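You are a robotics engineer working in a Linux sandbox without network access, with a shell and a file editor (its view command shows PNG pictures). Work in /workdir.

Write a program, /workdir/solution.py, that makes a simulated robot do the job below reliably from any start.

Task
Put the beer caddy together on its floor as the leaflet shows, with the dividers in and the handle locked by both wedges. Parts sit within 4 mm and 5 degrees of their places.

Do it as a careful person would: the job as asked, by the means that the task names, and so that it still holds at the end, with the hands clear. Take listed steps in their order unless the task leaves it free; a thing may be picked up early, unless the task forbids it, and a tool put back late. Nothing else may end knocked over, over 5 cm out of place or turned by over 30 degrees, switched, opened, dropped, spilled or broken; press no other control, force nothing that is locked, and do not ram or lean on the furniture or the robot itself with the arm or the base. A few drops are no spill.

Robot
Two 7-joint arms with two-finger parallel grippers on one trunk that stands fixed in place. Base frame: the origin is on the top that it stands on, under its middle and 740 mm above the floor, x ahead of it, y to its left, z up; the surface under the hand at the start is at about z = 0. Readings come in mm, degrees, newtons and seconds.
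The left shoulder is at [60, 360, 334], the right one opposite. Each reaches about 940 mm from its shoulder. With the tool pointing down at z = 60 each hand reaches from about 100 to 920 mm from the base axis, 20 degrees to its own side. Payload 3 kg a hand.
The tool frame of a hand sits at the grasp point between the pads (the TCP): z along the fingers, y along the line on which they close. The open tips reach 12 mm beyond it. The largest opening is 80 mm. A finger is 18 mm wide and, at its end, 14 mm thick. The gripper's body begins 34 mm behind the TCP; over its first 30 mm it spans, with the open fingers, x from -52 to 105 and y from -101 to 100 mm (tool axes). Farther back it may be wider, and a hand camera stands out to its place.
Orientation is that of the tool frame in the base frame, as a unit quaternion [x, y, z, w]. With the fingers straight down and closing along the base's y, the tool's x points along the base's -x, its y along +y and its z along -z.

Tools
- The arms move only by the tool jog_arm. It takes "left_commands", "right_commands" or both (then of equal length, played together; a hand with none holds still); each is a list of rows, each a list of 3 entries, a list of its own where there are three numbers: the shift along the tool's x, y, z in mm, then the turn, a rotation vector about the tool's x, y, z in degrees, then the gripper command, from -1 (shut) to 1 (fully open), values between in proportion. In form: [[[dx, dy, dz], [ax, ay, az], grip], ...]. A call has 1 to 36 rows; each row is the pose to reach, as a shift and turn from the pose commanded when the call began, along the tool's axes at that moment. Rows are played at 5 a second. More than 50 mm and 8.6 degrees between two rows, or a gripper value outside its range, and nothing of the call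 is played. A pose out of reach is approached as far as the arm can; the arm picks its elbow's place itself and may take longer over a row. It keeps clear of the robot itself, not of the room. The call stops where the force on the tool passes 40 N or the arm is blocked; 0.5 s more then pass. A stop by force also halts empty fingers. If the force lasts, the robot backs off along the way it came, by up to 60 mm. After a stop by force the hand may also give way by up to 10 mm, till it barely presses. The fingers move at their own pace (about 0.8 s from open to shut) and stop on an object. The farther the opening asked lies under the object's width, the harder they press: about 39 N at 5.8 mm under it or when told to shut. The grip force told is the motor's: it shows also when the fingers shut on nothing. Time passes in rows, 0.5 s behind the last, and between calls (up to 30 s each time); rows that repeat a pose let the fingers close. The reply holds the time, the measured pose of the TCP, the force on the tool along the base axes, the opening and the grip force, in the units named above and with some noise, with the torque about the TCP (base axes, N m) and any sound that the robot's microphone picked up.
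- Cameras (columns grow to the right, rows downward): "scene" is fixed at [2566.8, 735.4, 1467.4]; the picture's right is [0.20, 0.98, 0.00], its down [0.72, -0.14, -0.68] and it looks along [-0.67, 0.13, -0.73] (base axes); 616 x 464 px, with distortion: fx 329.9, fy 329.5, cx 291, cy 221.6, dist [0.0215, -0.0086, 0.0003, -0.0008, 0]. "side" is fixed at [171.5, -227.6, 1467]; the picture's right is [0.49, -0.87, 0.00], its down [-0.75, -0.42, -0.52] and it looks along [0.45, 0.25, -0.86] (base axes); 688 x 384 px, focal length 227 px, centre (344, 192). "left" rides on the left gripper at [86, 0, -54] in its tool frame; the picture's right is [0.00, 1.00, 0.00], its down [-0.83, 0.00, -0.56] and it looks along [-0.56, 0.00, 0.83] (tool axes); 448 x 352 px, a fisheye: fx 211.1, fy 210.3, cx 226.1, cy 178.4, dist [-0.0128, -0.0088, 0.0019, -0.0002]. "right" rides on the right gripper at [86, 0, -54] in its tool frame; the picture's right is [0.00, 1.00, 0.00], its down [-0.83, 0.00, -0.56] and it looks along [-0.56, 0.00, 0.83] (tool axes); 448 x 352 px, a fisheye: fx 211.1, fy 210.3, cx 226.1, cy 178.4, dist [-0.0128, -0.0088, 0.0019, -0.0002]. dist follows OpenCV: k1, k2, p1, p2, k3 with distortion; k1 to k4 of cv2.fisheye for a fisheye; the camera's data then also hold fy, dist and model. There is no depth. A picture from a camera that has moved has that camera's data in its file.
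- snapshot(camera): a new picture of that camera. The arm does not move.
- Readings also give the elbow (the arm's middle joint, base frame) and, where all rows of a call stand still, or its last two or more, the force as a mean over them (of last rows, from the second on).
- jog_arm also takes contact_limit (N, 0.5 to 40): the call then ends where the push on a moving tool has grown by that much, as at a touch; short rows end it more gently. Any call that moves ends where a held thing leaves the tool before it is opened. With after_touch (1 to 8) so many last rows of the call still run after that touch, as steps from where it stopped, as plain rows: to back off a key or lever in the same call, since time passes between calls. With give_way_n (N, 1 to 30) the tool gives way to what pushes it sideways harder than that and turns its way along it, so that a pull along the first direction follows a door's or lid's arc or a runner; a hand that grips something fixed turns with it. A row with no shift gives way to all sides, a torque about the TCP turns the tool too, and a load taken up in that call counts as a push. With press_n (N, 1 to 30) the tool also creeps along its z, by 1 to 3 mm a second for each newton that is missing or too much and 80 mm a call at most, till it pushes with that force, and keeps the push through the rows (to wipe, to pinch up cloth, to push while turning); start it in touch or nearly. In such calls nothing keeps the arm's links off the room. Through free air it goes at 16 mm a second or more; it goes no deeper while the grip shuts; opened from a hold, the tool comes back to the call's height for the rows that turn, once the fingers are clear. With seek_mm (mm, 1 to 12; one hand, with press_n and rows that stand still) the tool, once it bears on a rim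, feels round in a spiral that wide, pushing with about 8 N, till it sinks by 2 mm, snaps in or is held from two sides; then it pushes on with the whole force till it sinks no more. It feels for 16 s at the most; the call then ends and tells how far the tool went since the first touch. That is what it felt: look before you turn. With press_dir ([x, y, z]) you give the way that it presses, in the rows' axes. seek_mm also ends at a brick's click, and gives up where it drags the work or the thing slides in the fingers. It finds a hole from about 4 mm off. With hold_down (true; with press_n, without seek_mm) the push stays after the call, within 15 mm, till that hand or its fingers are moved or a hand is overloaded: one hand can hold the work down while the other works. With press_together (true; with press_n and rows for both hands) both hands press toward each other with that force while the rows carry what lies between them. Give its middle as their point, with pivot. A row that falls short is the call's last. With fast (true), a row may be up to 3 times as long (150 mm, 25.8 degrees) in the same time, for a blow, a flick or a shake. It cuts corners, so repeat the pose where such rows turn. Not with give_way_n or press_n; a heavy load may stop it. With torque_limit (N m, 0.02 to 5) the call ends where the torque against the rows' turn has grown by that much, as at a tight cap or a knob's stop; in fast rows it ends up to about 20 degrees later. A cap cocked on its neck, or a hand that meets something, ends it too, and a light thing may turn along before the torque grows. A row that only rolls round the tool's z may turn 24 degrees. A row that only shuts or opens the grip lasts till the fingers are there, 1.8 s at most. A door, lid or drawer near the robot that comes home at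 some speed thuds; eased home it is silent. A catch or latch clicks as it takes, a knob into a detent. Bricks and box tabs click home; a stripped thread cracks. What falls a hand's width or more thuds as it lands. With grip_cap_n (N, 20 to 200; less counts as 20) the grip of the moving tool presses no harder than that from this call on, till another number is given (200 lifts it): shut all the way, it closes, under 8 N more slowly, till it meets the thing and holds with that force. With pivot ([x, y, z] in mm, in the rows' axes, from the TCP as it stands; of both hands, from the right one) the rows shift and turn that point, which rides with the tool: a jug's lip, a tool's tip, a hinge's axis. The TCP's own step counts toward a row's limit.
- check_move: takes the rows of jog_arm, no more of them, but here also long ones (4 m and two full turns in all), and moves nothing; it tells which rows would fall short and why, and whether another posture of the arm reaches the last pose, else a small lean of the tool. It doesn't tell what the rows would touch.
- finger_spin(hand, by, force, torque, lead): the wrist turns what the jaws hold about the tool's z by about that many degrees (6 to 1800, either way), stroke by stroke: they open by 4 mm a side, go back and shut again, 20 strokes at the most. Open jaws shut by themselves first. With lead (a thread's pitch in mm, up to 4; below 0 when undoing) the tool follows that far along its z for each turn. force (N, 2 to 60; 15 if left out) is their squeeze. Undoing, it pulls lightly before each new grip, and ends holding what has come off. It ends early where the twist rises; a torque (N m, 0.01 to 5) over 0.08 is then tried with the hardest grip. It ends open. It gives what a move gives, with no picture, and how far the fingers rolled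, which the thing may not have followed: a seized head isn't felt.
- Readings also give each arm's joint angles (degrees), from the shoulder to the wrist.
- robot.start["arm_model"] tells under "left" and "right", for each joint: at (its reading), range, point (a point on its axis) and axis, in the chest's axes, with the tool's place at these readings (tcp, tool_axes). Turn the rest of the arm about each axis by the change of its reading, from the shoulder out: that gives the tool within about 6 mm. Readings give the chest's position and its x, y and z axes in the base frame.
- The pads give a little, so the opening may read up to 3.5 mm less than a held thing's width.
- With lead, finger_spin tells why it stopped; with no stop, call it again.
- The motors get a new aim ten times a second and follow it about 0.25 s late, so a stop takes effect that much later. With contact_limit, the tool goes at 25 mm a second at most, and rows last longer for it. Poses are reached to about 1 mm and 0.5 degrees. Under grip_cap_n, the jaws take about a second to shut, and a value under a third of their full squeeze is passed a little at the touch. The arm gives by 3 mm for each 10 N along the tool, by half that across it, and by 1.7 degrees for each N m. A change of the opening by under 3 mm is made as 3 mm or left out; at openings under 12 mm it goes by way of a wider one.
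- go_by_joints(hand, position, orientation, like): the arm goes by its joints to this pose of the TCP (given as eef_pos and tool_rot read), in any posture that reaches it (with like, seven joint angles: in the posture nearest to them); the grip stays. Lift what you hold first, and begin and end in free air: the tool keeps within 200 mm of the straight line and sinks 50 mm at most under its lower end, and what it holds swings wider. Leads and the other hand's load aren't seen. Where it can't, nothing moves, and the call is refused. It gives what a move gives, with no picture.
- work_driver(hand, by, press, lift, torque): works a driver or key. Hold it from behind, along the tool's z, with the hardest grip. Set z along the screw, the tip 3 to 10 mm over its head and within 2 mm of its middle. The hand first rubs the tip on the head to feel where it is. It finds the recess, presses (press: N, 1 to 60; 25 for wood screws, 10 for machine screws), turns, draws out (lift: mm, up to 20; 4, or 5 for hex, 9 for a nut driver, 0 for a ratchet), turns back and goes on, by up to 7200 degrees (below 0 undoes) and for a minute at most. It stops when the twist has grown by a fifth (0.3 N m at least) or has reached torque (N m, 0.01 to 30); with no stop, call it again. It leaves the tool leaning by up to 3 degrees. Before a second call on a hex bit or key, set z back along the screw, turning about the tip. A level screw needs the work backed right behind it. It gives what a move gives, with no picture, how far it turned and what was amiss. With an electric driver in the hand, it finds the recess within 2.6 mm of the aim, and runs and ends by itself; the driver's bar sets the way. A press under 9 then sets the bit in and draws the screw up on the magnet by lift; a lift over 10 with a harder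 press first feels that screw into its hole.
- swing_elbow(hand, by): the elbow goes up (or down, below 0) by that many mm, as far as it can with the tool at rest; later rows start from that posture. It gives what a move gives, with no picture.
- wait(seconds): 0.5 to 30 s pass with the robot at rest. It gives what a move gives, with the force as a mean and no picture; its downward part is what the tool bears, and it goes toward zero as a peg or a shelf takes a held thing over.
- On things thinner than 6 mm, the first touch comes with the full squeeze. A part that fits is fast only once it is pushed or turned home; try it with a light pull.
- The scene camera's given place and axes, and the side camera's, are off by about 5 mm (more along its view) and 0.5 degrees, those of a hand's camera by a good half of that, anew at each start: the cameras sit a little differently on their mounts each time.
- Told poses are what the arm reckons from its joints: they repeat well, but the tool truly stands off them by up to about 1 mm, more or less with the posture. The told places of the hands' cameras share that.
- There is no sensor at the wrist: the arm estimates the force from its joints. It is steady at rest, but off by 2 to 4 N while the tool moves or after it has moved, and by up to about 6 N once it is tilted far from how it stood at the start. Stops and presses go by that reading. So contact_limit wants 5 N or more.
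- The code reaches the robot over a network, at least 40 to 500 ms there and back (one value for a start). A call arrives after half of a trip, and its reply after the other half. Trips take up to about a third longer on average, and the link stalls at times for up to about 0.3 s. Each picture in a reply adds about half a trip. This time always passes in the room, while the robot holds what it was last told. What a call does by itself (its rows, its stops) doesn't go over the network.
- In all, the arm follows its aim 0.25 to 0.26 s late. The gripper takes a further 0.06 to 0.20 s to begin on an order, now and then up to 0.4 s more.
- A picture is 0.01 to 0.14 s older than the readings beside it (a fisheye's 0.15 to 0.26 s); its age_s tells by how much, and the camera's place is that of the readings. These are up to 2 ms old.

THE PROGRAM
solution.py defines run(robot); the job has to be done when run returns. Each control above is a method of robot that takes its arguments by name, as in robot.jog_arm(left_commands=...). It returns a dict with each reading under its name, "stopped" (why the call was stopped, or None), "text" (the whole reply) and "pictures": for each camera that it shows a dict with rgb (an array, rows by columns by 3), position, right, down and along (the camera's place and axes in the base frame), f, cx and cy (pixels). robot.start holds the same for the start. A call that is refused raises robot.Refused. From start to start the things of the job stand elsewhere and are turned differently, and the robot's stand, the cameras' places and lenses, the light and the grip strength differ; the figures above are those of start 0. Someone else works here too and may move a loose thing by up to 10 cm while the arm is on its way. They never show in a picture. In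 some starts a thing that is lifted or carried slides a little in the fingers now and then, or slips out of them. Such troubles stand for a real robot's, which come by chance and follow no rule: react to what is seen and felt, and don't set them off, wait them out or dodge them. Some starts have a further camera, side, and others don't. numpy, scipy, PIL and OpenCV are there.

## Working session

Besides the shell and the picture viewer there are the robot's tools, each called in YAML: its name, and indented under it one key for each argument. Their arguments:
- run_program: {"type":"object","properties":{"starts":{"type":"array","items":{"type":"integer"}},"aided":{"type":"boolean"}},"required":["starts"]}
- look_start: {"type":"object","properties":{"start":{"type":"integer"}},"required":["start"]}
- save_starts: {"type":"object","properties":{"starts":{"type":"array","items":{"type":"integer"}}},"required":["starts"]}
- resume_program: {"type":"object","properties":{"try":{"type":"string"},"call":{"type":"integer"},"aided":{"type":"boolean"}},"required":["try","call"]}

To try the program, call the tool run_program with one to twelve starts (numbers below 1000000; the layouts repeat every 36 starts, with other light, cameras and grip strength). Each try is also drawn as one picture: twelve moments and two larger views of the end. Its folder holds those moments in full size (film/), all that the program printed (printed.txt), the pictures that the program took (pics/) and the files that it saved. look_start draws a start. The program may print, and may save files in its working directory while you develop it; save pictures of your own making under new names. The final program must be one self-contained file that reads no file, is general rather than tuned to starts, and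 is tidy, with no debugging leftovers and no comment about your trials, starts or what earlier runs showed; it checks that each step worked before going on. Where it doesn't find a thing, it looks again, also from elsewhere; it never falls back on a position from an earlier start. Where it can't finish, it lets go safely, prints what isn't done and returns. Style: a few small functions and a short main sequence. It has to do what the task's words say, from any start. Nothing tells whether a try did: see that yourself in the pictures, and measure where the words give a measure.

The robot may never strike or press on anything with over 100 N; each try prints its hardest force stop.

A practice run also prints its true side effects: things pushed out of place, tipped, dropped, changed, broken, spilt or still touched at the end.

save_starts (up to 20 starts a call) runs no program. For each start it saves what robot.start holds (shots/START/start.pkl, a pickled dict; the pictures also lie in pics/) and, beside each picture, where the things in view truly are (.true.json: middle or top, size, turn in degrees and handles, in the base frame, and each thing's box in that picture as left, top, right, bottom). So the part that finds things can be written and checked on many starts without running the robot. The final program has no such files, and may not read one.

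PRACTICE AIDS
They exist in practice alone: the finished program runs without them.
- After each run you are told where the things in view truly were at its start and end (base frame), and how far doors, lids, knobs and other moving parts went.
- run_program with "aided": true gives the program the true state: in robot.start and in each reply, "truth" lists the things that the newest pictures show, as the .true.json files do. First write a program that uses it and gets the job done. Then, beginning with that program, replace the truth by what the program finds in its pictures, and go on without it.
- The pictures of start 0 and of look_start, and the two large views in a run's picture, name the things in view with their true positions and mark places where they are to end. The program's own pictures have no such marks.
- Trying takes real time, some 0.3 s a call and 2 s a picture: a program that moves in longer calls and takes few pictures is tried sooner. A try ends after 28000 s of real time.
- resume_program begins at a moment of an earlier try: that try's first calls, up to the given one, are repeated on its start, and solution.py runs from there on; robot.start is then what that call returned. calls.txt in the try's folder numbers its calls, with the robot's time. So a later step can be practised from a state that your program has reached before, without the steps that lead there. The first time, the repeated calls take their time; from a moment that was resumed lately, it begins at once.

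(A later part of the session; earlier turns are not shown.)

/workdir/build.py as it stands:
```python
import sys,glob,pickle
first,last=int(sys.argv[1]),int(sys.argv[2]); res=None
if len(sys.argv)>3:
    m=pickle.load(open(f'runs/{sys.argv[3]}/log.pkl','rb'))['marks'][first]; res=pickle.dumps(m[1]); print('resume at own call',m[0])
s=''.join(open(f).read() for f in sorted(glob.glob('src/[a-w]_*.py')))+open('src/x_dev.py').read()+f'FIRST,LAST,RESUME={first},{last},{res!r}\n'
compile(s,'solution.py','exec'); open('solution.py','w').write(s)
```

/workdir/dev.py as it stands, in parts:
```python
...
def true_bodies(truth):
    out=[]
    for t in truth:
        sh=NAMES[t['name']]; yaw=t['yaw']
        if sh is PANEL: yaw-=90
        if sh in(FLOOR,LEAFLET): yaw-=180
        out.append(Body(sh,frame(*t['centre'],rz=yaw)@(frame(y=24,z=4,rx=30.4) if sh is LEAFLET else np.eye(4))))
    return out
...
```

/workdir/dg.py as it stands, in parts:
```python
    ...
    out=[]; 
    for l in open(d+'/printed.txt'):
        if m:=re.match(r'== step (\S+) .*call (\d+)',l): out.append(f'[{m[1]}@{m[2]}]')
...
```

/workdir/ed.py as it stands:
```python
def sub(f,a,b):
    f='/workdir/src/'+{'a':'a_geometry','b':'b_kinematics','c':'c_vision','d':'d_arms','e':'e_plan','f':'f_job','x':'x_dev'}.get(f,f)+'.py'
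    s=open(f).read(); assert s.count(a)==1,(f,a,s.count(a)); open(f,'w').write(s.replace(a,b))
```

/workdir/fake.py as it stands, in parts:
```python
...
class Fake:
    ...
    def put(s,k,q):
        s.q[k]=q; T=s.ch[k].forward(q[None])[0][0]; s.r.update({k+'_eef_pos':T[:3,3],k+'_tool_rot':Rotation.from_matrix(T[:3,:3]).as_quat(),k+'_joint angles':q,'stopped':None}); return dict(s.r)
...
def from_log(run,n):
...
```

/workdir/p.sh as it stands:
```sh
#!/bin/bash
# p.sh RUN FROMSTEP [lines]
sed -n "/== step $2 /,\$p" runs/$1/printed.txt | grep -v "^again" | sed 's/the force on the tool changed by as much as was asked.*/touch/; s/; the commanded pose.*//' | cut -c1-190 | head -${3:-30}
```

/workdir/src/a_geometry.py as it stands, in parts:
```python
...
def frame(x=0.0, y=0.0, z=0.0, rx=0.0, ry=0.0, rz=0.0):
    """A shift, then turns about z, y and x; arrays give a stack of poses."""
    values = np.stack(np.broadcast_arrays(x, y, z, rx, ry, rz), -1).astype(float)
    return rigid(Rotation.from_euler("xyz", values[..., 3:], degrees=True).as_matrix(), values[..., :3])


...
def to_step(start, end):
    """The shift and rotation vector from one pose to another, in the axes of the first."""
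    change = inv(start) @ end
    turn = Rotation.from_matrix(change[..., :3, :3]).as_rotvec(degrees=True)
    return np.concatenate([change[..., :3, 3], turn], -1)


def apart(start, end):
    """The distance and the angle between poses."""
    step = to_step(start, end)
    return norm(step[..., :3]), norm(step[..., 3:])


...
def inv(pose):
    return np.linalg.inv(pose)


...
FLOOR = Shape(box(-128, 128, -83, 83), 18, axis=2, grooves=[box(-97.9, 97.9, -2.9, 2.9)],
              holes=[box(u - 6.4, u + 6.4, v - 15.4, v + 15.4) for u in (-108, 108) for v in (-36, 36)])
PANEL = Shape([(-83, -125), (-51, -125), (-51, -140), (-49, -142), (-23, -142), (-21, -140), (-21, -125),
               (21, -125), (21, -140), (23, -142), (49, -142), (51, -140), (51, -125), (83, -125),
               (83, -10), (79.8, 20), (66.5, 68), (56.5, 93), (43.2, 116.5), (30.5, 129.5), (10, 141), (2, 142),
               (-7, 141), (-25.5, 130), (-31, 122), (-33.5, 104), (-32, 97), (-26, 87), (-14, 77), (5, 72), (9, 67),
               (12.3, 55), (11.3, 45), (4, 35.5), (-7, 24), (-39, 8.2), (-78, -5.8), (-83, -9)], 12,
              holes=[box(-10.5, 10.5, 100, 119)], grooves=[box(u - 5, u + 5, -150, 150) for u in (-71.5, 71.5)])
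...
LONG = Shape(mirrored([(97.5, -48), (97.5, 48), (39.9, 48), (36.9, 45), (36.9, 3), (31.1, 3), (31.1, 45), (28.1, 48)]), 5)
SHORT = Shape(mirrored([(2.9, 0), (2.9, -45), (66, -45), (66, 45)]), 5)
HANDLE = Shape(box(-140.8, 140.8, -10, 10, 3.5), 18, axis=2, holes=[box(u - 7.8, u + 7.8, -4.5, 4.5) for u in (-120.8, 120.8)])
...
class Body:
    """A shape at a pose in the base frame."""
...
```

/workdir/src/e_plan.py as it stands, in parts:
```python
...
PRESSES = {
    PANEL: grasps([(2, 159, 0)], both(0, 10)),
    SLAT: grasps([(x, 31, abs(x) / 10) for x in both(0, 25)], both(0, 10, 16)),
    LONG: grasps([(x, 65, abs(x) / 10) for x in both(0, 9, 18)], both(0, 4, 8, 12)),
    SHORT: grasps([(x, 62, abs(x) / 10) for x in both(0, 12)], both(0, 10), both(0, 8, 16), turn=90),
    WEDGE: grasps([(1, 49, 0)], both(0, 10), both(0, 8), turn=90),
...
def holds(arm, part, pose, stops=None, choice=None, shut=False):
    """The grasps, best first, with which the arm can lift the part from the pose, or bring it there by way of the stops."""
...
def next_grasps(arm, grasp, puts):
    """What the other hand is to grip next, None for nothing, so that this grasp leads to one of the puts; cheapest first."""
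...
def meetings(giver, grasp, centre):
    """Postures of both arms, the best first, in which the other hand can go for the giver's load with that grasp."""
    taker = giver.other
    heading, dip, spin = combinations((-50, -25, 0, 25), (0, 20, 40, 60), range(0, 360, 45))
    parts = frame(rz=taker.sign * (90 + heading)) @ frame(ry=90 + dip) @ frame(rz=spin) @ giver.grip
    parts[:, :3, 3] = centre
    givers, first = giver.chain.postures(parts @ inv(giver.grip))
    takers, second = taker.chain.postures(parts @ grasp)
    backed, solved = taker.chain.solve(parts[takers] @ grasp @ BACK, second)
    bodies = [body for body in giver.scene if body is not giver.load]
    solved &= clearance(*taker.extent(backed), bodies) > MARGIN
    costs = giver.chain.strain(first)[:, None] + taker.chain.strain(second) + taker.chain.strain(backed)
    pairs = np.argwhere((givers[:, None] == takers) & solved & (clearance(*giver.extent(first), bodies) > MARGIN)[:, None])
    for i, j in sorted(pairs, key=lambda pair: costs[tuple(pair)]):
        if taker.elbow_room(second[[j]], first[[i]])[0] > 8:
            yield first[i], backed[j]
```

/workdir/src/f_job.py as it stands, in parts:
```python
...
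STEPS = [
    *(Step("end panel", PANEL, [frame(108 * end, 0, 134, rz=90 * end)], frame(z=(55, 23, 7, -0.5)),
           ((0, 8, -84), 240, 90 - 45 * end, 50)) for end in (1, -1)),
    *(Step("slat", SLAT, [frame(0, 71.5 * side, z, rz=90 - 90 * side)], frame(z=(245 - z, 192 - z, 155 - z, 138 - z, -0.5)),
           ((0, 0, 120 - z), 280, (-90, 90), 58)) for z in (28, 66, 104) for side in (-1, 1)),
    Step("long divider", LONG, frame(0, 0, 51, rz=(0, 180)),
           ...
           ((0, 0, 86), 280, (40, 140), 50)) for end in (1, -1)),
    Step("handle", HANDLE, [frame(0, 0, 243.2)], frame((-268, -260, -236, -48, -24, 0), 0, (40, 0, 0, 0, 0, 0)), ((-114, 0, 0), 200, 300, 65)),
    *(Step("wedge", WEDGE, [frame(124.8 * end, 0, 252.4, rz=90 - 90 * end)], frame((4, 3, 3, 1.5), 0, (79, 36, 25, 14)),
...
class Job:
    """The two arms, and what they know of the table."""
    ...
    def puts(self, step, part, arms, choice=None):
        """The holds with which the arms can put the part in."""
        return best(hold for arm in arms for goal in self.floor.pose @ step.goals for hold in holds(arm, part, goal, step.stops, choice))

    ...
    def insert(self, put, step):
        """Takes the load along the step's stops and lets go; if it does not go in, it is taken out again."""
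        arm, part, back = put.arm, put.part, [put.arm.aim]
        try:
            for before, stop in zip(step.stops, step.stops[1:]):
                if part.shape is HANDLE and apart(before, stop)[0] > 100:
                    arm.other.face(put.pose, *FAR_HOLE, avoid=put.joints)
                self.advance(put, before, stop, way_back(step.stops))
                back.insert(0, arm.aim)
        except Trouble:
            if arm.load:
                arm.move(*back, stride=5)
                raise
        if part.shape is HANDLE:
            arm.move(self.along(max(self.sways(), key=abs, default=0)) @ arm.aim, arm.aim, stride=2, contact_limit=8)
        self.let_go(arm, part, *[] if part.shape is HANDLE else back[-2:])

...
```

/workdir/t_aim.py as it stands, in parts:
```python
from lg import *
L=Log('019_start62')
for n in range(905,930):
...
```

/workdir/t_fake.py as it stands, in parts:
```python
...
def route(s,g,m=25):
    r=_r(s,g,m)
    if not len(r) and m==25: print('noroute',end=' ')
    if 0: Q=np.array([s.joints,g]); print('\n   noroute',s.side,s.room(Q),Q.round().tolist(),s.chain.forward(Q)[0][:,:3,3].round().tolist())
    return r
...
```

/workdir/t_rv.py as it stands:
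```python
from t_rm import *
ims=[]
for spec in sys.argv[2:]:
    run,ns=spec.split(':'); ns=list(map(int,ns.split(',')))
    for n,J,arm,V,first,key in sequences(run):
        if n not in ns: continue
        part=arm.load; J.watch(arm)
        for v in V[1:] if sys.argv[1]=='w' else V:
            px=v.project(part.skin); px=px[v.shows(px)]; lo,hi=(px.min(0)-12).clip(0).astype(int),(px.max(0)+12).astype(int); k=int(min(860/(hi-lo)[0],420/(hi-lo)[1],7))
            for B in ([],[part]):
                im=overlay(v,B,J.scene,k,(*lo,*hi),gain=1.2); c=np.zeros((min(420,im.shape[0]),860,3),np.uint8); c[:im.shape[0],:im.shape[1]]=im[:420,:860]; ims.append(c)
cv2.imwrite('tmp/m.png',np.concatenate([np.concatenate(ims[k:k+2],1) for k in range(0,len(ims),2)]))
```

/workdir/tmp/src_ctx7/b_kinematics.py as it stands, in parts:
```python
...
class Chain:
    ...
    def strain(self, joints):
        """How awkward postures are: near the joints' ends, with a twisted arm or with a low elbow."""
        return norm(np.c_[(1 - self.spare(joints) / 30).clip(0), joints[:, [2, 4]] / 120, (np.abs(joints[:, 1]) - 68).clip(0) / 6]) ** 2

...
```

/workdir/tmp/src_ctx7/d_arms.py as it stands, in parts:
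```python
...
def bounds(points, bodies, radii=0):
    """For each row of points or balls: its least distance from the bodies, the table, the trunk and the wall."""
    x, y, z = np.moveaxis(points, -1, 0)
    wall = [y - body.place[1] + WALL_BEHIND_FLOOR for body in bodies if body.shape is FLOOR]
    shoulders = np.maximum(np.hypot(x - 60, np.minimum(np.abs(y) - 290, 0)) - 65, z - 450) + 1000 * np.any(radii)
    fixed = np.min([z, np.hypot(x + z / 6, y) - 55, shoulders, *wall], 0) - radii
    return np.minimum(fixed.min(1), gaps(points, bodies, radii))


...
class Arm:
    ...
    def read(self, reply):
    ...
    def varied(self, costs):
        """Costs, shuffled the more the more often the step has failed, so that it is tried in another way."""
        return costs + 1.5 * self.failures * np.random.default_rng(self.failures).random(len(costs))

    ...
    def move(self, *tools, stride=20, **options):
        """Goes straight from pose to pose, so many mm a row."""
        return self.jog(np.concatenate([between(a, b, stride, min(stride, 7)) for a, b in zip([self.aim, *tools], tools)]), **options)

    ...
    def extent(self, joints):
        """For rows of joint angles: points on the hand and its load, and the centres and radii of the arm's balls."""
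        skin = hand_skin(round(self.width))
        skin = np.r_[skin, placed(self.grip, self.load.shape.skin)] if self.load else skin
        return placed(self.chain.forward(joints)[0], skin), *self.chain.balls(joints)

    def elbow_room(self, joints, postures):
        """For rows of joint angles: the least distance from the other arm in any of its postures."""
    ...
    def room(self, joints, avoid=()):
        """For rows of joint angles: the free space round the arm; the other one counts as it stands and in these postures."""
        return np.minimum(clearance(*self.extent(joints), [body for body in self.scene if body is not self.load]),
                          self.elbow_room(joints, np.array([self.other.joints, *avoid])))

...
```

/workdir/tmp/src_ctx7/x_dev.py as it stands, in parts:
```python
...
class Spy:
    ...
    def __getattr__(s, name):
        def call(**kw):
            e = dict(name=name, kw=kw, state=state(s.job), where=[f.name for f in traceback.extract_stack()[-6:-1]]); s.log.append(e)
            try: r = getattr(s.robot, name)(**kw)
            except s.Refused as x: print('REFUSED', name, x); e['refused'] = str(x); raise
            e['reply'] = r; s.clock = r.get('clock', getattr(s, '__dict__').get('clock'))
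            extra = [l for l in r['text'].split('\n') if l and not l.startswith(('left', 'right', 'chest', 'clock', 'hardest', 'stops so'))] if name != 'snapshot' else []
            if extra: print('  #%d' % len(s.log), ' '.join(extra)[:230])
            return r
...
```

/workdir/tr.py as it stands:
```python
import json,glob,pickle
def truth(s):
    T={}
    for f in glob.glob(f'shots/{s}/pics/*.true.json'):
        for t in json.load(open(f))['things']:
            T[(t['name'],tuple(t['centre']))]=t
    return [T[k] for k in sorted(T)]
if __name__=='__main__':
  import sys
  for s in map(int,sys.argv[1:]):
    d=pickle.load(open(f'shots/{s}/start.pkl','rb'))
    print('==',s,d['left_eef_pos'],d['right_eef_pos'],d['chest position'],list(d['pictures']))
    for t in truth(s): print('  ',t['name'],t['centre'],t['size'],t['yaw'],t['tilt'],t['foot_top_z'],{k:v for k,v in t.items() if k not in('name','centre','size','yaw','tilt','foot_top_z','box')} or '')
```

```bash
cd /workdir && cat > t_ho.py <<'E'
from fake import *
J,L=from_log('019_start62',991)
g=J.left; t=J.right; part=g.load; step=STEPS[11]
print(inv(g.grip)[:3,3],to_step(frame(rx=180),inv(g.grip))[3:])
choices = next_grasps(g, inv(g.grip), J.puts(step, part, J.arms)); centre = J.floor.place + (-60, 70, 430)
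k=0
for grasp,a,b in ((grasp, *pair) for _, grasp in choices if grasp is not None for pair in meetings(g, grasp, centre)):
    g.read(g.robot.put('left',a)); P,C,r=t.extent(b[None])
    print(grasp[:3,3],t.room(b[None]),t.elbow_room(b[None],a[None]),bounds(P,[part]),len(t.route(b)),b.round(),t.chain.strain(b[None])); k+=1
    if k>5: break
E
python t_ho.py
```

```text
[-127.42   -0.21    6.31] [ 0.    4.08 -0.01]
[129.  -0.  10.] [-34.16] [-34.16] [35.] 0 [ 45.  -9.  10. 119. -30. 100. -99.] [0.07]
[129.  -0.  10.] [-34.16] [-34.16] [35.] 0 [ 57.  -9.  -2. 119. -31. 100. -98.] [0.07]
[129.  -0.  10.] [-31.18] [-31.18] [35.] 0 [ 45.  -9.  10. 119. -30. 100. -99.] [0.07]
[129.  -0.  10.] [-31.18] [-31.18] [35.] 0 [ 57.  -9.  -2. 119. -31. 100. -98.] [0.07]
[129.  -0.  10.] [24.03] [24.03] [35.] 1 [  37.  -33.    2.  131.  -30.   89. -186.] [0.12]
[129.  -0.  10.] [24.03] [24.03] [35.] 1 [ 30. -16.   1. 113. -40.  72.  80.] [0.11]
```

```bash
cd /workdir && python - <<'E'
from ed import sub
sub('e','if taker.elbow_room(second[[j]], first[[i]])[0] > 8:','if taker.elbow_room(np.array([second[j], backed[j]]), first[[i]]).min() > 8:')
sub('e','costs = giver.chain.strain(first)[:, None] + taker','costs = giver.varied(giver.chain.strain(first))[:, None] + taker')
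sub('d','np.minimum(np.abs(y) - 290, 0)) - 65','np.minimum(np.abs(y) - 290, 0)) - 68')
sub('f','frame((-268, -260, -236, -48, -24, 0), 0, (40, 0, 0, 0, 0, 0))','frame((-265, -260, -236, -48, -22, 0), 0, (25, 0, 0, 0, 0, 0))')
sub('f','''        except Trouble:
            if arm.load:
                arm.move(*back, stride=5)
                raise''','''        except Trouble:
            in_both_holes = part.shape is HANDLE and apart(put.pose, part.pose)[0] < 26
            if arm.load and not in_both_holes:
                arm.move(*back, stride=5)
                raise''')
E
python t_ho.py | head -3; cat > t_hp.py <<'E'
from fake import *
for n in (0,26,18):
    R=Fake(n); J=Job(R); J.scene+=true_bodies(truth(n)); J.floor=[b for b in J.scene if b.shape is FLOOR][0]; J.built.append(J.floor)
    for st in STEPS[:11]:
        p=next(b for b in J.scene if b.shape is st.shape and b not in J.built); p.pose=J.floor.pose@st.goals[0]; J.built.append(p)
        if st.shape in (LONG,SHORT,PANEL) or len(J.built) in (4,9): print(st.name,[len(holds(a,p,p.pose,frame(z=(70,0)),PRESSES[p.shape],shut=True)) for a in J.arms],end=' ')
    print()
    for st in (STEPS[11],STEPS[11]._replace(stops=STEPS[11].stops[:-1])):
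        print(n,[(h.arm.side[0],round(float(h.cost),1),int(h.grasp[0,3]),int(np.degrees(np.arcsin(-h.grasp[0,2])))) for h in J.puts(st,Body(HANDLE,None),J.arms)[:6]])
E
python t_hp.py
```

```text
[-127.42   -0.21    6.31] [ 0.    4.08 -0.01]
[129.  -0.  10.] [24.03] [24.03] [35.] 1 [  37.  -33.    2.  131.  -30.   89. -186.] [0.12]
[129.  -0.  10.] [24.03] [24.03] [35.] 1 [ 30. -16.   1. 113. -40.  72.  80.] [0.11]
end panel [0, 6] end panel [6, 6] slat [0, 5] slat [21, 21] long divider [18, 10] short divider [20, 15] short divider [28, 24] 
0 [('l', 4.8, -129, 0), ('l', 4.8, -129, 0), ('l', 5.2, -129, 0), ('l', 5.2, -129, 0), ('l', 7.1, -129, 14), ('l', 7.1, -129, 14)]
0 [('l', 3.9, -129, 0), ('l', 4.0, -129, 0), ('l', 4.3, -129, 14), ('l', 4.9, -129, 14), ('l', 4.9, -129, 0), ('l', 5.0, -129, 0)]
end panel [0, 6] end panel [6, 6] slat [0, 5] slat [21, 21] long divider [16, 9] short divider [12, 16] short divider [26, 20] 
26 [('l', 4.8, -129, 0), ('l', 5.5, -129, 0), ('l', 7.1, -129, 14), ('r', 18.8, -129, 14)]
26 [('l', 4.3, -129, 14), ('l', 4.5, -129, 0), ('l', 4.9, -129, 14), ('l', 5.1, -105, 0), ('l', 5.2, -105, 0), ('l', 5.5, -129, 0)]
end panel [0, 6] end panel [4, 6] slat [0, 5] slat [20, 21] long divider [9, 9] short divider [8, 16] short divider [16, 18] 
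18 []
18 [('l', 5.1, -105, 0), ('l', 5.2, -105, 0), ('l', 6.7, -129, 25), ('r', 13.0, -129, 25)]
```

```bash
cd /workdir && python build.py 0 14 && python -m pyflakes solution.py 2>/dev/null | head; df -h /workdir | tail -1
```

```text
/dev/vda        252G  4.6G   77G   6% /
```

run_program:
  starts: [23,24,25,27,29,30]

```text
start 23: the program ran to its end; ended at 2348 s after 1158 calls; force stops 0; side effects: none; picture: runs/020_start23/film.png
truly, at the start (base frame, mm): end panel middle [850.0, -300.0, 145.0], turned 90.0 degrees; side slat middle [820.0, -110.0, 23.0], turned -90.0 degrees; side slat middle [782.0, -110.0, 23.0], turned -90.0 degrees; side slat middle [744.0, -110.0, 23.0], turned -90.0 degrees; short divider middle [875.0, -130.0, 49.0], turned -90.0 degrees; walnut wedge middle [730.0, -285.0, 36.0], turned 0.0 degrees; end panel middle [270.0, -300.0, 145.0], turned 90.0 degrees; side slat middle [376.0, -110.0, 23.0], turned -90.0 degrees; side slat middle [338.0, -110.0, 23.0], turned -90.0 degrees; side slat middle [300.0, -110.0, 23.0], turned -90.0 degrees; short divider middle [921.0, -130.0, 49.0], turned -90.0 degrees; walnut wedge middle [390.0, -285.0, 36.0], turned -180.0 degrees; long divider middle [225.0, -120.0, 52.0], turned -90.0 degrees; handle bar middle [556.0, -11.0, 9.0], turned 7.0 degrees; caddy leaflet middle [541.0, -448.0, 133.0], turned -180.0 degrees; caddy floor middle [560.0, -165.0, 9.0], turned 180.0 degrees
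truly, at the end (base frame, mm): end panel middle [673.0, -165.0, 143.0], turned 180.0 degrees; side slat middle [562.0, -93.0, 75.0], turned 180.0 degrees; side slat middle [564.0, -237.0, 113.0], turned 180.0 degrees; side slat middle [562.0, -237.0, 75.0], turned 180.0 degrees; short divider middle [595.0, -165.0, 63.0], turned -90.0 degrees; walnut wedge middle [731.0, -285.0, 36.0], turned 0.0 degrees; end panel middle [456.0, -165.0, 143.0], turned 0.0 degrees; side slat middle [561.0, -94.0, 37.0], turned 180.0 degrees; side slat middle [561.0, -237.0, 37.0], turned 180.0 degrees; side slat middle [564.0, -94.0, 113.0], turned 180.0 degrees; short divider middle [526.0, -166.0, 63.0], turned -90.0 degrees; walnut wedge middle [375.0, -165.0, 4.0], turned -69.0 degrees; long divider middle [560.0, -165.0, 60.0], turned 0.0 degrees; handle bar middle [572.0, -165.0, 252.0], turned 0.0 degrees
hand 0.67 [ 0.3  0.2 -0.2 -0.0  0.0 -0.0] -0.06
stop [ 3.0  0.0 25.0] nudge [-1.0  0.0 -0.0] False [-2.0  0.1 -0.8] lag 6.7 sway [9.4 7.2] off [-1.4 -0.4  6.7  0.1  0.1  0.1]
TROUBLE the part does not go in
Stopped because the part does not go in. Not done: wedge, wedge.
  #1147 stopped in row 3 (right hand): the force on the tool changed by as much as was asked; the commanded pose now lies on the row's line, as far along as the tool got
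cpu 512 
--------------------------------------------------------------------------------------------------------------------------------------------------------------------------------------------------------------------------------------------------------------------------------------------------------------------------------------------------------------------------------------------------------------------------------------------------------------------------------------------------------------------------------------------------------------------------------------------------------------------------------------------------------------------------------------------------------------------------------------------------------------------------------------------------------------------------------------------------------------------------------------------------------------------------------------------------------------------------------------------------------------------------------------------------------------------------------------------------------------------------------------------------------------------------------------------------------------------------------------------------------------------------------------------------------------------------------------------------------------------------------------------------------------------------------------------------------------------------------------------------------------------------------------------------------------------------------------------------------------------------------------------------------------------------------------------------------------------------------------------------------------------------------------------------------------------------------------------------------------------------------------------------------------------------------------------------------------------------------------------------------------------------------------------------------------------------------------------------------------------------------

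start 24: the program ran to its end; ended at 1308 s after 795 calls; force stops 0; side effects: none; picture: runs/020_start24/film.png
truly, at the start (base frame, mm): end panel middle [850.0, -300.0, 145.0], turned 90.0 degrees; side slat middle [820.0, -110.0, 23.0], turned -90.0 degrees; side slat middle [782.0, -110.0, 23.0], turned -90.0 degrees; side slat middle [744.0, -110.0, 23.0], turned -90.0 degrees; short divider middle [875.0, -130.0, 49.0], turned -90.0 degrees; walnut wedge middle [730.0, -285.0, 36.0], turned 0.0 degrees; end panel middle [270.0, -300.0, 145.0], turned 90.0 degrees; side slat middle [376.0, -110.0, 23.0], turned -90.0 degrees; side slat middle [338.0, -110.0, 23.0], turned -90.0 degrees; side slat middle [270.0, -145.0, 19.0], turned -100.0 degrees; short divider middle [921.0, -130.0, 49.0], turned -90.0 degrees; walnut wedge middle [390.0, -285.0, 36.0], turned -180.0 degrees; long divider middle [225.0, -120.0, 52.0], turned -90.0 degrees; handle bar middle [548.0, -15.0, 9.0], turned 177.0 degrees; caddy leaflet middle [666.0, -432.0, 133.0], turned 178.0 degrees; caddy floor middle [560.0, -165.0, 9.0], turned 180.0 degrees
truly, at the end (base frame, mm): end panel middle [668.0, -165.0, 143.0], turned 180.0 degrees; side slat middle [561.0, -93.0, 75.0], turned 180.0 degrees; side slat middle [561.0, -236.0, 113.0], turned 0.0 degrees; side slat middle [561.0, -236.0, 75.0], turned 0.0 degrees; short divider middle [594.0, -165.0, 63.0], turned -90.0 degrees; walnut wedge middle [686.0, -164.0, 262.0], turned -1.0 degrees; end panel middle [452.0, -165.0, 143.0], turned 0.0 degrees; side slat middle [561.0, -93.0, 37.0], turned 180.0 degrees; side slat middle [561.0, -236.0, 37.0], turned 180.0 degrees; side slat middle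 [561.0, -93.0, 113.0], turned 180.0 degrees; short divider middle [526.0, -165.0, 63.0], turned -90.0 degrees; walnut wedge middle [434.0, -165.0, 262.0], turned 180.0 degrees; long divider middle [560.0, -165.0, 60.0], turned 0.0 degrees; handle bar middle [560.0, -165.0, 252.0], turned 0.0 degrees
[-15.5, 53.0]
  #783 head pan, tilt: [-15.5, 53.0]
  #784 head pan, tilt: [-15.5, 53.0]
  #785 head pan, tilt: [-15.5, 53.0]
  #786 head pan, tilt: [-15.5, 53.0]
  #787 head pan, tilt: [-15.5, 53.0]
centre 0.7 [0.6 0.6]
  #790 head pan, tilt: [-15.5, 53.0]
  #791 head pan, tilt: [-15.5, 53.0]
  #792 head pan, tilt: [-15.5, 53.0]
  #793 head pan, tilt: [-15.5, 53.0]
  #794 head pan, tilt: [-15.5, 53.0]
  #795 head pan, tilt: [-15.5, 53.0]
cpu 278 
---------------------------------------------------------------------------------------------------------------------------------------------------------------------------------------------------------------------------------------------------------------------------------------------------------------------------------------------------------------------------------------------------------------------------------------------------------------------------------------------------------------------------------------------------------------------------------------------------------------------------------------------------------------------------------------------------------------------------------------------------------------------------------------------------------------------------------------------------------------------------------------------------------------------------------------------------------------------------------------------------------------------------------------------------------------------------------------------------------------------------------------------------------------------------------------------------------------------------------------------------------------------------------------------------------------------------------------------------------------------------------------------------------------------------------------------------------------------------------------------------------------------------------------------------------------------------------------------------------------------------------------------------------------------------------------------------------------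-----------------------------------------------------------------------------------------------------------------------------------------------------------------------------------------------------------------------------------------------------------------------------------------------------------------------------------------------------------------------------------------------------------------

start 25: the program ran to its end; ended at 1497 s after 812 calls; force stops 0; side effects: none; picture: runs/020_start25/film.png
truly, at the start (base frame, mm): end panel middle [850.0, -300.0, 145.0], turned 90.0 degrees; side slat middle [820.0, -110.0, 23.0], turned -90.0 degrees; side slat middle [782.0, -110.0, 23.0], turned -90.0 degrees; side slat middle [744.0, -110.0, 23.0], turned -90.0 degrees; short divider middle [875.0, -130.0, 49.0], turned -90.0 degrees; walnut wedge middle [730.0, -285.0, 36.0], turned 0.0 degrees; end panel middle [270.0, -300.0, 145.0], turned 90.0 degrees; side slat middle [376.0, -110.0, 23.0], turned -90.0 degrees; side slat middle [338.0, -110.0, 23.0], turned -90.0 degrees; side slat middle [300.0, -110.0, 23.0], turned -90.0 degrees; short divider middle [921.0, -130.0, 49.0], turned -90.0 degrees; walnut wedge middle [390.0, -285.0, 36.0], turned -180.0 degrees; long divider middle [225.0, -120.0, 52.0], turned -90.0 degrees; handle bar middle [541.0, -23.0, 9.0], turned 179.0 degrees; caddy leaflet middle [586.0, -436.0, 133.0], turned 177.0 degrees; caddy floor middle [560.0, -165.0, 9.0], turned 180.0 degrees
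truly, at the end (base frame, mm): end panel middle [668.0, -165.0, 143.0], turned 180.0 degrees; side slat middle [561.0, -236.0, 113.0], turned 0.0 degrees; side slat middle [561.0, -93.0, 75.0], turned -180.0 degrees; side slat middle [561.0, -236.0, 75.0], turned 0.0 degrees; short divider middle [594.0, -165.0, 63.0], turned -90.0 degrees; walnut wedge middle [686.0, -164.0, 262.0], turned 0.0 degrees; end panel middle [452.0, -165.0, 143.0], turned 0.0 degrees; side slat middle [560.0, -93.0, 37.0], turned -180.0 degrees; side slat middle [560.0, -237.0, 37.0], turned 180.0 degrees; side slat middle [561.0, -93.0, 113.0], turned 180.0 degrees; short divider middle [526.0, -164.0, 63.0], turned -90.0 degrees; walnut wedge middle [434.0, -165.0, 262.0], turned 180.0 degrees; long divider middle [560.0, -165.0, 60.0], turned 0.0 degrees; handle bar middle [560.0, -165.0, 252.0], turned -180.0 degrees
0.44 [ 0.3 -0.1 -0.1  0.0 -0.0 -0.0] 0.09
stop [ 1.5  0.0 14.0] nudge [0.0 0.0 0.0] True [-1.4 -1.1  1.1] lag 0.6 sway [1.7 0.0] off [ 0.0 -0.3  0.6  0.1 -0.2 -0.1]
placed [ 0.9 -0.3  0.4 -0.8 -2.8 -0.3] 0.68 [1.7 0.0]
  #798 stopped in row 14 (right hand): the force on the tool changed by as much as was asked; the commanded pose now lies on the row's line, as far along as the tool got
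pressed [-2.3  0.8  1.2] -1.3
centre 0.7 [-0.6  1.1]
cpu 279 
--------------------------------------------------------------------------------------------------------------------------------------------------------------------------------------------------------------------------------------------------------------------------------------------------------------------------------------------------------------------------------------------------------------------------------------------------------------------------------------------------------------------------------------------------------------------------------------------------------------------------------------------------------------------------------------------------------------------------------------------------------------------------------------------------------------------------------------------------------------------------------------------------------------------------------------------------------------------------------------------------------------------------------------------------------------------------------------------------------------------------------------------------------------------------------------------------------------------------------------------------------------------------------------------------------------------------------------------------------------------------------------------------------------------------------------------------------------------------------------------------------------------------------------------------------------------------------------------------------------------------------------------------------------------------------------------------------------------------------------------------------------------------------------------------------------------------------------------------------------------------------------------------------------------------------------------------------------------------------------------------------------------------------------------------------------------------------------------------------------------------------

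start 27: the program ran to its end; ended at 1730 s after 960 calls; force stops 0; side effects: none; picture: runs/020_start27/film.png
truly, at the start (base frame, mm): end panel middle [850.0, -300.0, 145.0], turned 90.0 degrees; side slat middle [820.0, -110.0, 23.0], turned -90.0 degrees; side slat middle [782.0, -110.0, 23.0], turned -90.0 degrees; side slat middle [744.0, -110.0, 23.0], turned -90.0 degrees; short divider middle [875.0, -130.0, 49.0], turned -90.0 degrees; walnut wedge middle [730.0, -285.0, 36.0], turned 0.0 degrees; end panel middle [270.0, -300.0, 145.0], turned 90.0 degrees; side slat middle [376.0, -110.0, 23.0], turned -90.0 degrees; side slat middle [338.0, -110.0, 23.0], turned -90.0 degrees; side slat middle [277.0, -150.0, 19.0], turned -93.0 degrees; short divider middle [921.0, -130.0, 49.0], turned -90.0 degrees; walnut wedge middle [390.0, -285.0, 36.0], turned -180.0 degrees; long divider middle [225.0, -120.0, 52.0], turned -90.0 degrees; handle bar middle [543.0, -9.0, 9.0], turned -171.0 degrees; caddy leaflet middle [594.0, -441.0, 133.0], turned 178.0 degrees; caddy floor middle [560.0, -165.0, 9.0], turned 180.0 degrees
truly, at the end (base frame, mm): end panel middle [668.0, -165.0, 143.0], turned 180.0 degrees; side slat middle [561.0, -93.0, 75.0], turned 180.0 degrees; side slat middle [561.0, -237.0, 113.0], turned 0.0 degrees; side slat middle [561.0, -236.0, 75.0], turned 180.0 degrees; short divider middle [594.0, -165.0, 63.0], turned -90.0 degrees; walnut wedge middle [685.0, -165.0, 262.0], turned 0.0 degrees; end panel middle [452.0, -165.0, 143.0], turned 0.0 degrees; side slat middle [561.0, -93.0, 37.0], turned 180.0 degrees; side slat middle [560.0, -237.0, 37.0], turned -180.0 degrees; side slat middle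 [561.0, -93.0, 113.0], turned 180.0 degrees; short divider middle [525.0, -165.0, 63.0], turned -90.0 degrees; walnut wedge middle [433.0, -165.0, 262.0], turned 180.0 degrees; long divider middle [559.0, -165.0, 60.0], turned 0.0 degrees; handle bar middle [559.0, -165.0, 252.0], turned 180.0 degrees
 in hand 0.69 [0.9 0.6 0.4 1.2 0.0 0.0] 0.2
stop [ 1.5  0.0 14.0] nudge [0.0 0.0 0.0] True [1.3 0.1 0.4] lag 0.5 sway [1.1 0.0] off [ 0.5  0.6  0.5  1.0 -0.0  0.1]
placed [-0.9 -0.1  0.9  0.5 -1.4  0.3] 0.73 [0.6 0.6]
  #946 stopped in row 14 (right hand): the force on the tool changed by as much as was asked; the commanded pose now lies on the row's line, as far along as the tool got
pressed [ 0.9 -0.7  1.6] -1.6
centre -0.7 [-0.6  0.6]
cpu 299 
-------------------------------------------------------------------------------------------------------------------------------------------------------------------------------------------------------------------------------------------------------------------------------------------------------------------------------------------------------------------------------------------------------------------------------------------------------------------------------------------------------------------------------------------------------------------------------------------------------------------------------------------------------------------------------------------------------------------------------------------------------------------------------------------------------------------------------------------------------------------------------------------------------------------------------------------------------------------------------------------------------------------------------------------------------------------------------------------------------------------------------------------------------------------------------------------------------------------------------------------------------------------------------------------------------------------------------------------------------------------------------------------------------------------------------------------------------------------------------------------------------------------------------------------------------------------------------------------------------------------------------------------------------------------------------------------------------------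-------------------------------------------------------------------------------------------------------------------------------------------------------------------------------------------------------------------------------------------------------------------------------------------------------------------------------------------------------------------------------------------------------------------

start 29: the program ran to its end; ended at 1427 s after 801 calls; force stops 0; side effects: none; picture: runs/020_start29/film.png
truly, at the start (base frame, mm): end panel middle [850.0, -300.0, 145.0], turned 90.0 degrees; side slat middle [820.0, -110.0, 23.0], turned -90.0 degrees; side slat middle [782.0, -110.0, 23.0], turned -90.0 degrees; side slat middle [744.0, -110.0, 23.0], turned -90.0 degrees; short divider middle [875.0, -130.0, 49.0], turned -90.0 degrees; walnut wedge middle [730.0, -285.0, 36.0], turned 0.0 degrees; end panel middle [270.0, -300.0, 145.0], turned 90.0 degrees; side slat middle [376.0, -110.0, 23.0], turned -90.0 degrees; side slat middle [338.0, -110.0, 23.0], turned -90.0 degrees; side slat middle [262.0, -89.0, 19.0], turned -91.0 degrees; short divider middle [921.0, -130.0, 49.0], turned -90.0 degrees; walnut wedge middle [390.0, -285.0, 36.0], turned -180.0 degrees; long divider middle [225.0, -120.0, 52.0], turned -90.0 degrees; handle bar middle [543.0, -23.0, 9.0], turned -174.0 degrees; caddy leaflet middle [579.0, -432.0, 133.0], turned -178.0 degrees; caddy floor middle [560.0, -165.0, 9.0], turned 180.0 degrees
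truly, at the end (base frame, mm): end panel middle [668.0, -165.0, 143.0], turned 180.0 degrees; side slat middle [561.0, -93.0, 113.0], turned 0.0 degrees; side slat middle [561.0, -236.0, 113.0], turned 0.0 degrees; side slat middle [561.0, -236.0, 75.0], turned 0.0 degrees; short divider middle [595.0, -165.0, 63.0], turned -90.0 degrees; walnut wedge middle [685.0, -164.0, 262.0], turned 1.0 degrees; end panel middle [452.0, -165.0, 143.0], turned 0.0 degrees; side slat middle [561.0, -93.0, 37.0], turned 180.0 degrees; side slat middle [561.0, -236.0, 37.0], turned 180.0 degrees; side slat middle [561.0, -93.0, 75.0], turned 180.0 degrees; short divider middle [526.0, -165.0, 63.0], turned -90.0 degrees; walnut wedge middle [434.0, -165.0, 262.0], turned 180.0 degrees; long divider middle [560.0, -165.0, 60.0], turned 0.0 degrees; handle bar middle [559.0, -165.0, 252.0], turned 0.0 degrees
0.49 [ 0.3  0.1 -0.1 -0.0  0.0 -0.0] 0.04
stop [ 1.5  0.0 14.0] nudge [0.0 0.0 0.0] True [-0.2  0.7  2.8] lag -0.1 sway [0.6 0.0] off [ 1.0  0.7 -0.1  0.0 -0.2  0.1]
placed [ 0.4  0.4  1.0  0.4 -0.8 -0.0] 0.62 [0.6 0.0]
  #787 stopped in row 14 (right hand): the force on the tool changed by as much as was asked; the commanded pose now lies on the row's line, as far along as the tool got
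pressed [-0.4  0.2  3.5] -1.5
centre -0.7 [0.6 0.6]
cpu 270 
--------------------------------------------------------------------------------------------------------------------------------------------------------------------------------------------------------------------------------------------------------------------------------------------------------------------------------------------------------------------------------------------------------------------------------------------------------------------------------------------------------------------------------------------------------------------------------------------------------------------------------------------------------------------------------------------------------------------------------------------------------------------------------------------------------------------------------------------------------------------------------------------------------------------------------------------------------------------------------------------------------------------------------------------------------------------------------------------------------------------------------------------------------------------------------------------------------------------------------------------------------------------------------------------------------------------------------------------------------------------------------------------------------------------------------------------------------------------------------------------------------------------------------------------------------------------------------------------------------------------------------------------------------------------------------------------------------------------------------------------------------------------------------------------------------------------------------------------------------------------------------------------------------------------------------------------------------------------------------------------------------------------------------------------------------------------------------------------------------------------------------

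start 30: the program ran to its end; ended at 1565 s after 825 calls; force stops 0; side effects: none; picture: runs/020_start30/film.png
truly, at the start (base frame, mm): end panel middle [850.0, -300.0, 145.0], turned 90.0 degrees; side slat middle [820.0, -110.0, 23.0], turned -90.0 degrees; side slat middle [782.0, -110.0, 23.0], turned -90.0 degrees; side slat middle [744.0, -110.0, 23.0], turned -90.0 degrees; short divider middle [875.0, -130.0, 49.0], turned -90.0 degrees; walnut wedge middle [730.0, -285.0, 36.0], turned 0.0 degrees; end panel middle [270.0, -300.0, 145.0], turned 90.0 degrees; side slat middle [376.0, -110.0, 23.0], turned -90.0 degrees; side slat middle [338.0, -110.0, 23.0], turned -90.0 degrees; side slat middle [271.0, -143.0, 19.0], turned -102.0 degrees; short divider middle [921.0, -130.0, 49.0], turned -90.0 degrees; walnut wedge middle [390.0, -285.0, 36.0], turned -180.0 degrees; long divider middle [225.0, -120.0, 52.0], turned -90.0 degrees; handle bar middle [580.0, -9.0, 9.0], turned -180.0 degrees; caddy leaflet middle [547.0, -437.0, 133.0], turned 176.0 degrees; caddy floor middle [560.0, -165.0, 9.0], turned 180.0 degrees
truly, at the end (base frame, mm): end panel middle [669.0, -165.0, 143.0], turned 180.0 degrees; side slat middle [561.0, -93.0, 75.0], turned 180.0 degrees; side slat middle [561.0, -236.0, 113.0], turned 0.0 degrees; side slat middle [561.0, -237.0, 75.0], turned 0.0 degrees; short divider middle [594.0, -165.0, 63.0], turned -90.0 degrees; walnut wedge middle [687.0, -165.0, 263.0], turned 0.0 degrees; end panel middle [452.0, -165.0, 143.0], turned 0.0 degrees; side slat middle [561.0, -94.0, 37.0], turned 180.0 degrees; side slat middle [561.0, -237.0, 37.0], turned 180.0 degrees; side slat middle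 [562.0, -94.0, 113.0], turned 180.0 degrees; short divider middle [526.0, -165.0, 63.0], turned -90.0 degrees; walnut wedge middle [434.0, -165.0, 262.0], turned 180.0 degrees; long divider middle [560.0, -165.0, 60.0], turned 0.0 degrees; handle bar middle [560.0, -165.0, 252.0], turned 180.0 degrees
0] in hand 0.49 [ 0.3 -0.0 -0.1 -0.0 -0.0 -0.0] -0.08
stop [ 1.5  0.0 14.0] nudge [0.0 0.0 0.0] True [ 0.3 -0.4 -1.5] lag 0.1 sway [1.7 0.0] off [0.8 0.3 0.1 0.3 0.1 0.1]
placed [ 0.6 -0.1  1.4 -0.3  0.1 -0.0] 0.7 [1.7 0.0]
  #811 stopped in row 14 (right hand): the force on the tool changed by as much as was asked; the commanded pose now lies on the row's line, as far along as the tool got
pressed [0.5 0.2 0.5] -1.6
centre 0.7 [1.7 0.6]
cpu 292 
-------------------------------------------------------------------------------------------------------------------------------------------------------------------------------------------------------------------------------------------------------------------------------------------------------------------------------------------------------------------------------------------------------------------------------------------------------------------------------------------------------------------------------------------------------------------------------------------------------------------------------------------------------------------------------------------------------------------------------------------------------------------------------------------------------------------------------------------------------------------------------------------------------------------------------------------------------------------------------------------------------------------------------------------------------------------------------------------------------------------------------------------------------------------------------------------------------------------------------------------------------------------------------------------------------------------------------------------------------------------------------------------------------------------------------------------------------------------------------------------------------------------------------------------------------------------------------------------------------------------------------------------------------------------------------------------------------------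-------------------------------------------------------------------------------------------------------------------------------------------------------------------------------------------------------------------------------------------------------------------------------------------------------------------------------------------------------------------------------------------------------------------
```

```bash
cd /workdir && cp -r src tmp/src_020 && sed -i "s/('left', 'right', 'chest', 'clock',/('left', 'right', 'head pan', 'chest', 'clock',/" src/x_dev.py && sed -i "s/    for l in open(d+'\/printed.txt'):/    for l in open(d+'\/printed.txt'):\n        l=re.sub(r'head pan, tilt: \\\\[.*?\\\\] ?','',l)\n        if re.fullmatch(r'\\\\s+#\\\\d+\\\\s*',l): continue/" dg.py && python dg.py '020*' | cut -c1-1500
```

```text
020_start23 [2@143] #178t [3@187] RRR [4@250] RR [5@310] #359t [6@368] RRR [8@486] placed0.78[1,10,0,-10,0,0] [9@528] R [10@585] hand0.78[1,0,-5,0,-2,0] [11@644] lag0.1sw[9, 7] lag-0.2sw[10, -1] lag-0.6sw[9, -2] centre 4.9 [7.7 1.1] slid [ 1.5 0.5 -0.3] 0.0 centre 0.0 [-1.1 1.1] [12@713] hand0.54[0,1,-10,3,0,0] #740t lag6.6 #746t lag6.6 #752t lag6.3 #758t hand0.39[0,0,0,0,0,0] lag6.5 #764t lag6.4 #770 heard: thud stopped in row 1 (left hand): the held thing left the tool placed0.27[-1,1,30,0,0,0] pressed [1.5 0.9 1.4] 9.6 !!the part is not at its place lag0.3sw[12, 8] #855t lag6.7sw[12, 8] #861t lag6.7sw[12, 8] #867t lag6.6sw[10, 7] #873t lag6.5sw[10, 8] #879t lag6.6sw[10, 8] #885t lag6.9sw[10, 8] #891t lag6.7sw[10, 8] #897t lag6.4sw[10, 8] #903t lag6.5sw[10, 8] #909t lag6.6sw[10, 8] !!the part does not go in lag0.1sw[10, 8] #932t lag6.4sw[10, 8] #938t lag6.7sw[10, 8] #944t lag6.8sw[10, 8] #950t lag6.6sw[10, 8] #956t lag6.7sw[10, 8] #962t lag6.7sw[10, 8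] #968t lag6.6sw[10, 8] #974t lag6.6sw[10, 8] #980t lag6.5sw[10, 8] #986t lag6.4sw[10, 8] !!the part does not go in lag0.5sw[10, 8] #1008t lag6.3sw[10, 8] #1014t lag6.5sw[10, 8] #1020t lag6.6sw[10, 8] #1026t lag6.6sw[10, 8] #1032t lag6.5sw[10, 8] #1038t lag6.8sw[10, 8] #1044t lag6.9sw[10, 8] #1050t lag6.6sw[12, 8] #1056t lag6.6sw[10, 8] #1062t lag6.7sw[10, 8] !!the part does not go in lag1.0sw[10, 8] #1085t lag6.7sw[10, 8] #1091t lag6.7sw[12, 8] #1097t lag7.0sw[11, 8] #1103t lag6.9sw[10, 8] #1109t lag6.9sw[10, 8] #1115t lag6.9s
020_start24 [4@245] RRR [5@307] R [7@420] R [10@566] hand0.82[0,0,-5,0,1,0] [11@625] lag0.0sw[10, 10] lag-0.4sw[11, 8] lag0.4sw[11, 8] lag-0.7sw[11, 2] centre 0.7 [7.2 0.6] slid [2.0 0.7 0.7] 0.0 centre 0.7 [0.6 0.6] [12@694] #734t pressed [-0.7 -1.0 1.3] -1.0 centre 0.7 [0.0 1.1] [13@741] #781t pressed [-2.1 -1.1 3.9] -1.9 centre 0.7 [0.6 0.6]
020_start25 [3@187] RRR [4@249] RR #300t [6@368] R !!the part is no longer where it was seen RR [11@660] lag0.4sw[9, 2] centre 1.4 [0.6 1.7] [12@712] #752t pressed [ 0.4 -0.5 2.8] -1.2 centre 0.7 [0.0 1.7] [13@759] placed0.68[1,0,0,-1,-3,0] #798t pressed [-2.3 0.8 1.2] -1.3 centre 0.7 [-0.6 1.1]
020_start27 [3@188] RRR [4@251] RR [7@422] RR [8@483] placed0.71[1,9,0,-10,0,0] [10@608] #616 stopped in row 7 (right hand): the held thing left the tool; the comma !!the part slipped out of the fingers !!the fingers missed the part RR hand0.65[-3,-1,-2,0,4,0] [11@740] hand0.82[-2,0,-9,0,3,0] lag0.3sw[9, -1] lag-0.2sw[10, -2] centre 1.4 [0.0 0.6] [12@792] #814t lag6.6 #820t lag6.6 #826t lag6.4 #850t pressed [-0.7 2.2 2.9] -1.1 centre 2.1 [0.0 1.1] slid [-0.3 1.8 1.7] 0.0 centre -0.0 [0.0 0.6] [13@873] #880 stopped in row 8 (right hand): the held thing left the tool; the comma !!the part slipped out of the fingers #946t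 pressed [ 0.9 -0.7 1.6] -1.6 centre -0.7 [-0.6 0.6]
020_start29 [2@144] #179t [4@245] RR [5@305] RRR [7@428] RR [10@573] hand0.74[-2,0,-8,0,0,0] [11@633] lag-0.3sw[10, 8] lag0.0sw[10, 8] lag0.3sw[9, 1] centre 0.7 [5.5 0.6] slid [ 0.8 0.8 -0.7] 0.0 centre 0.0 [0.6 0.6] [12@700] #740t pressed [1.8 1.0 0.4] -1.5 centre 0.0 [0.6 0.6] [13@747] #787t pressed [-0.4 0.2 3.5] -1.5 centre -0.7 [0.6 0.6]
020_start30 [3@187] RRR hand0.77[-1,0,5,0,-11,0] lag25.0 [4@257] RRR [7@432] #442 stopped (left hand): the held thing left the tool; the commanded pose  !!the part slipped out of the fingers RR [10@613] hand0.8[3,-1,1,0,-6,0] [11@673] lag0.4sw[10, 9] lag-0.3sw[10, 8] lag0.1sw[10, -1] lag0.4sw[10, -1] centre 0.7 [1.7 0.6] [12@724] #764t pressed [ 1.6 -1.1 2.0] -1.3 centre 0.0 [1.1 0.0] [13@771] #811t pressed [0.5 0.2 0.5] -1.6 centre 0.7 [1.7 0.6]
```

```bash
cd /workdir && ./p.sh 020_start23 12 34 | grep -v "^  #" | sed 's/  */ /g; s/^\[[^]]*\] //' | cut -c1-150; python t_rv.py b 020_start23:742 
```

```text
== step 12 wedge call 713 clock 1530.0 cpu 358
pick left [ 389.9 -284.8 35.9] moved [-0.3 0.2 0.0 -0.0 -0.0 0.3]
width 20.7 force [0.1 1.8 0.8]
in hand 0.54 [ -0.3 0.8 -10.3 3.2 0.0 -0.0] 0.1
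in hand 0.61 [ 0.3 0.1 0.1 -0.1 -0.0 -0.0] -0.11
in hand 0.49 [-0.5 -0.2 -0.1 0.0 -0.0 0.0] 0.04
stop [ 3.0 0.0 36.0] nudge [0.0 0.0 0.0] True [ 1.6 0.6 -0.2] lag -0.3 sway [1.7 0.0] off [-0.3 -0.5 -0.3 0.1 0.1 0.1]
in hand 0.54 [-1.3 0.2 0.1 -0.0 0.0 -0.0] -0.04
stop [ 3.0 0.0 25.0] nudge [0.0 0.0 0.0] False [ 1.1 1.4 -0.4] lag 6.6 sway [1.7 1.1] off [-0.3 0.9 6.6 0.3 0.2 0.1]
in hand 0.51 [ 0.1 0.1 0.0 -0.0 -0.0 0.0] 0.09
stop [ 3.0 0.0 25.0] nudge [0.0 0.0 0.0] False [ 0.0 0.4 -1.8] lag 6.6 sway [1.7 1.1] off [-0.1 0.2 6.5 0.3 0.2 0.1]
in hand 0.47 [ 0.0 0.1 0.0 -0.0 0.0 0.0] -0.02
stop [ 3.0 0.0 25.0] nudge [0.0 0.5 0.0] False [1.0 2.1 1.6] lag 6.3 sway [1.7 1.7] off [0.5 1.0 6.3 0.2 0.2 0.1]
in hand 0.39 [ 0.2 -0.1 0.0 -0.0 -0.0 0.0] -0.05
stop [ 3.0 0.0 25.0] nudge [ 0.0 -0.5 0.0] False [0.8 1.5 1.2] lag 6.5 sway [1.7 2.2] off [0.2 0.5 6.5 0.2 0.2 0.1]
in hand 0.42 [ 0.3 -0.0 0.1 -0.0 0.0 -0.0] -0.1
stop [ 3.0 0.0 25.0] nudge [0.5 0.0 0.0] False [-0.7 1.6 -0.5] lag 6.4 sway [1.7 2.2] off [ 0.7 1.2 6.4 -0.2 -0.1 0.0]
placed [-0.6 0.6 29.5 -0.0 -0.3 -0.0] 0.27 [11.0 8.3]
pressed [1.5 0.9 1.4] 9.6
TROUBLE the part is not at its place
[0.22, 0.21, 0.21] [0.66, 0.66, 0.41] pick right [ 731.6 -285.0 35.7] moved [ 0.7 -1.0 0.0 0.0 0.0 1.4]
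width 20.7 force [-3.8 0.1 0.1]
in hand 0.68 [ 0.3 1.0 0.6 0.2 0.0 -0.0] 0.07
in hand 0.67 [-0.1 0.0 0.2 0.0 -0.0 0.0] -0.0
stop [ 3.0 0.0 36.0] nudge [0.0 0.0 0.0] True [-1.8 0.1 -3.2] lag 0.3 sway [11.6 7.7] off [ 0.1 0.2 0.3 0.0 0.0 -0.1]
in hand 0.61 [ 0.2 -0.1 0.1 0.0 -0.0 -0.0] -0.0
stop [ 3.0 0.0 25.0] nudge [0.0 0.0 0.0] False [-0.9 0.4 -1.3] lag 6.7 sway [11.6 7.7] off [-0.3 0.0 6.7 0.0 0.0 -0.1]
```

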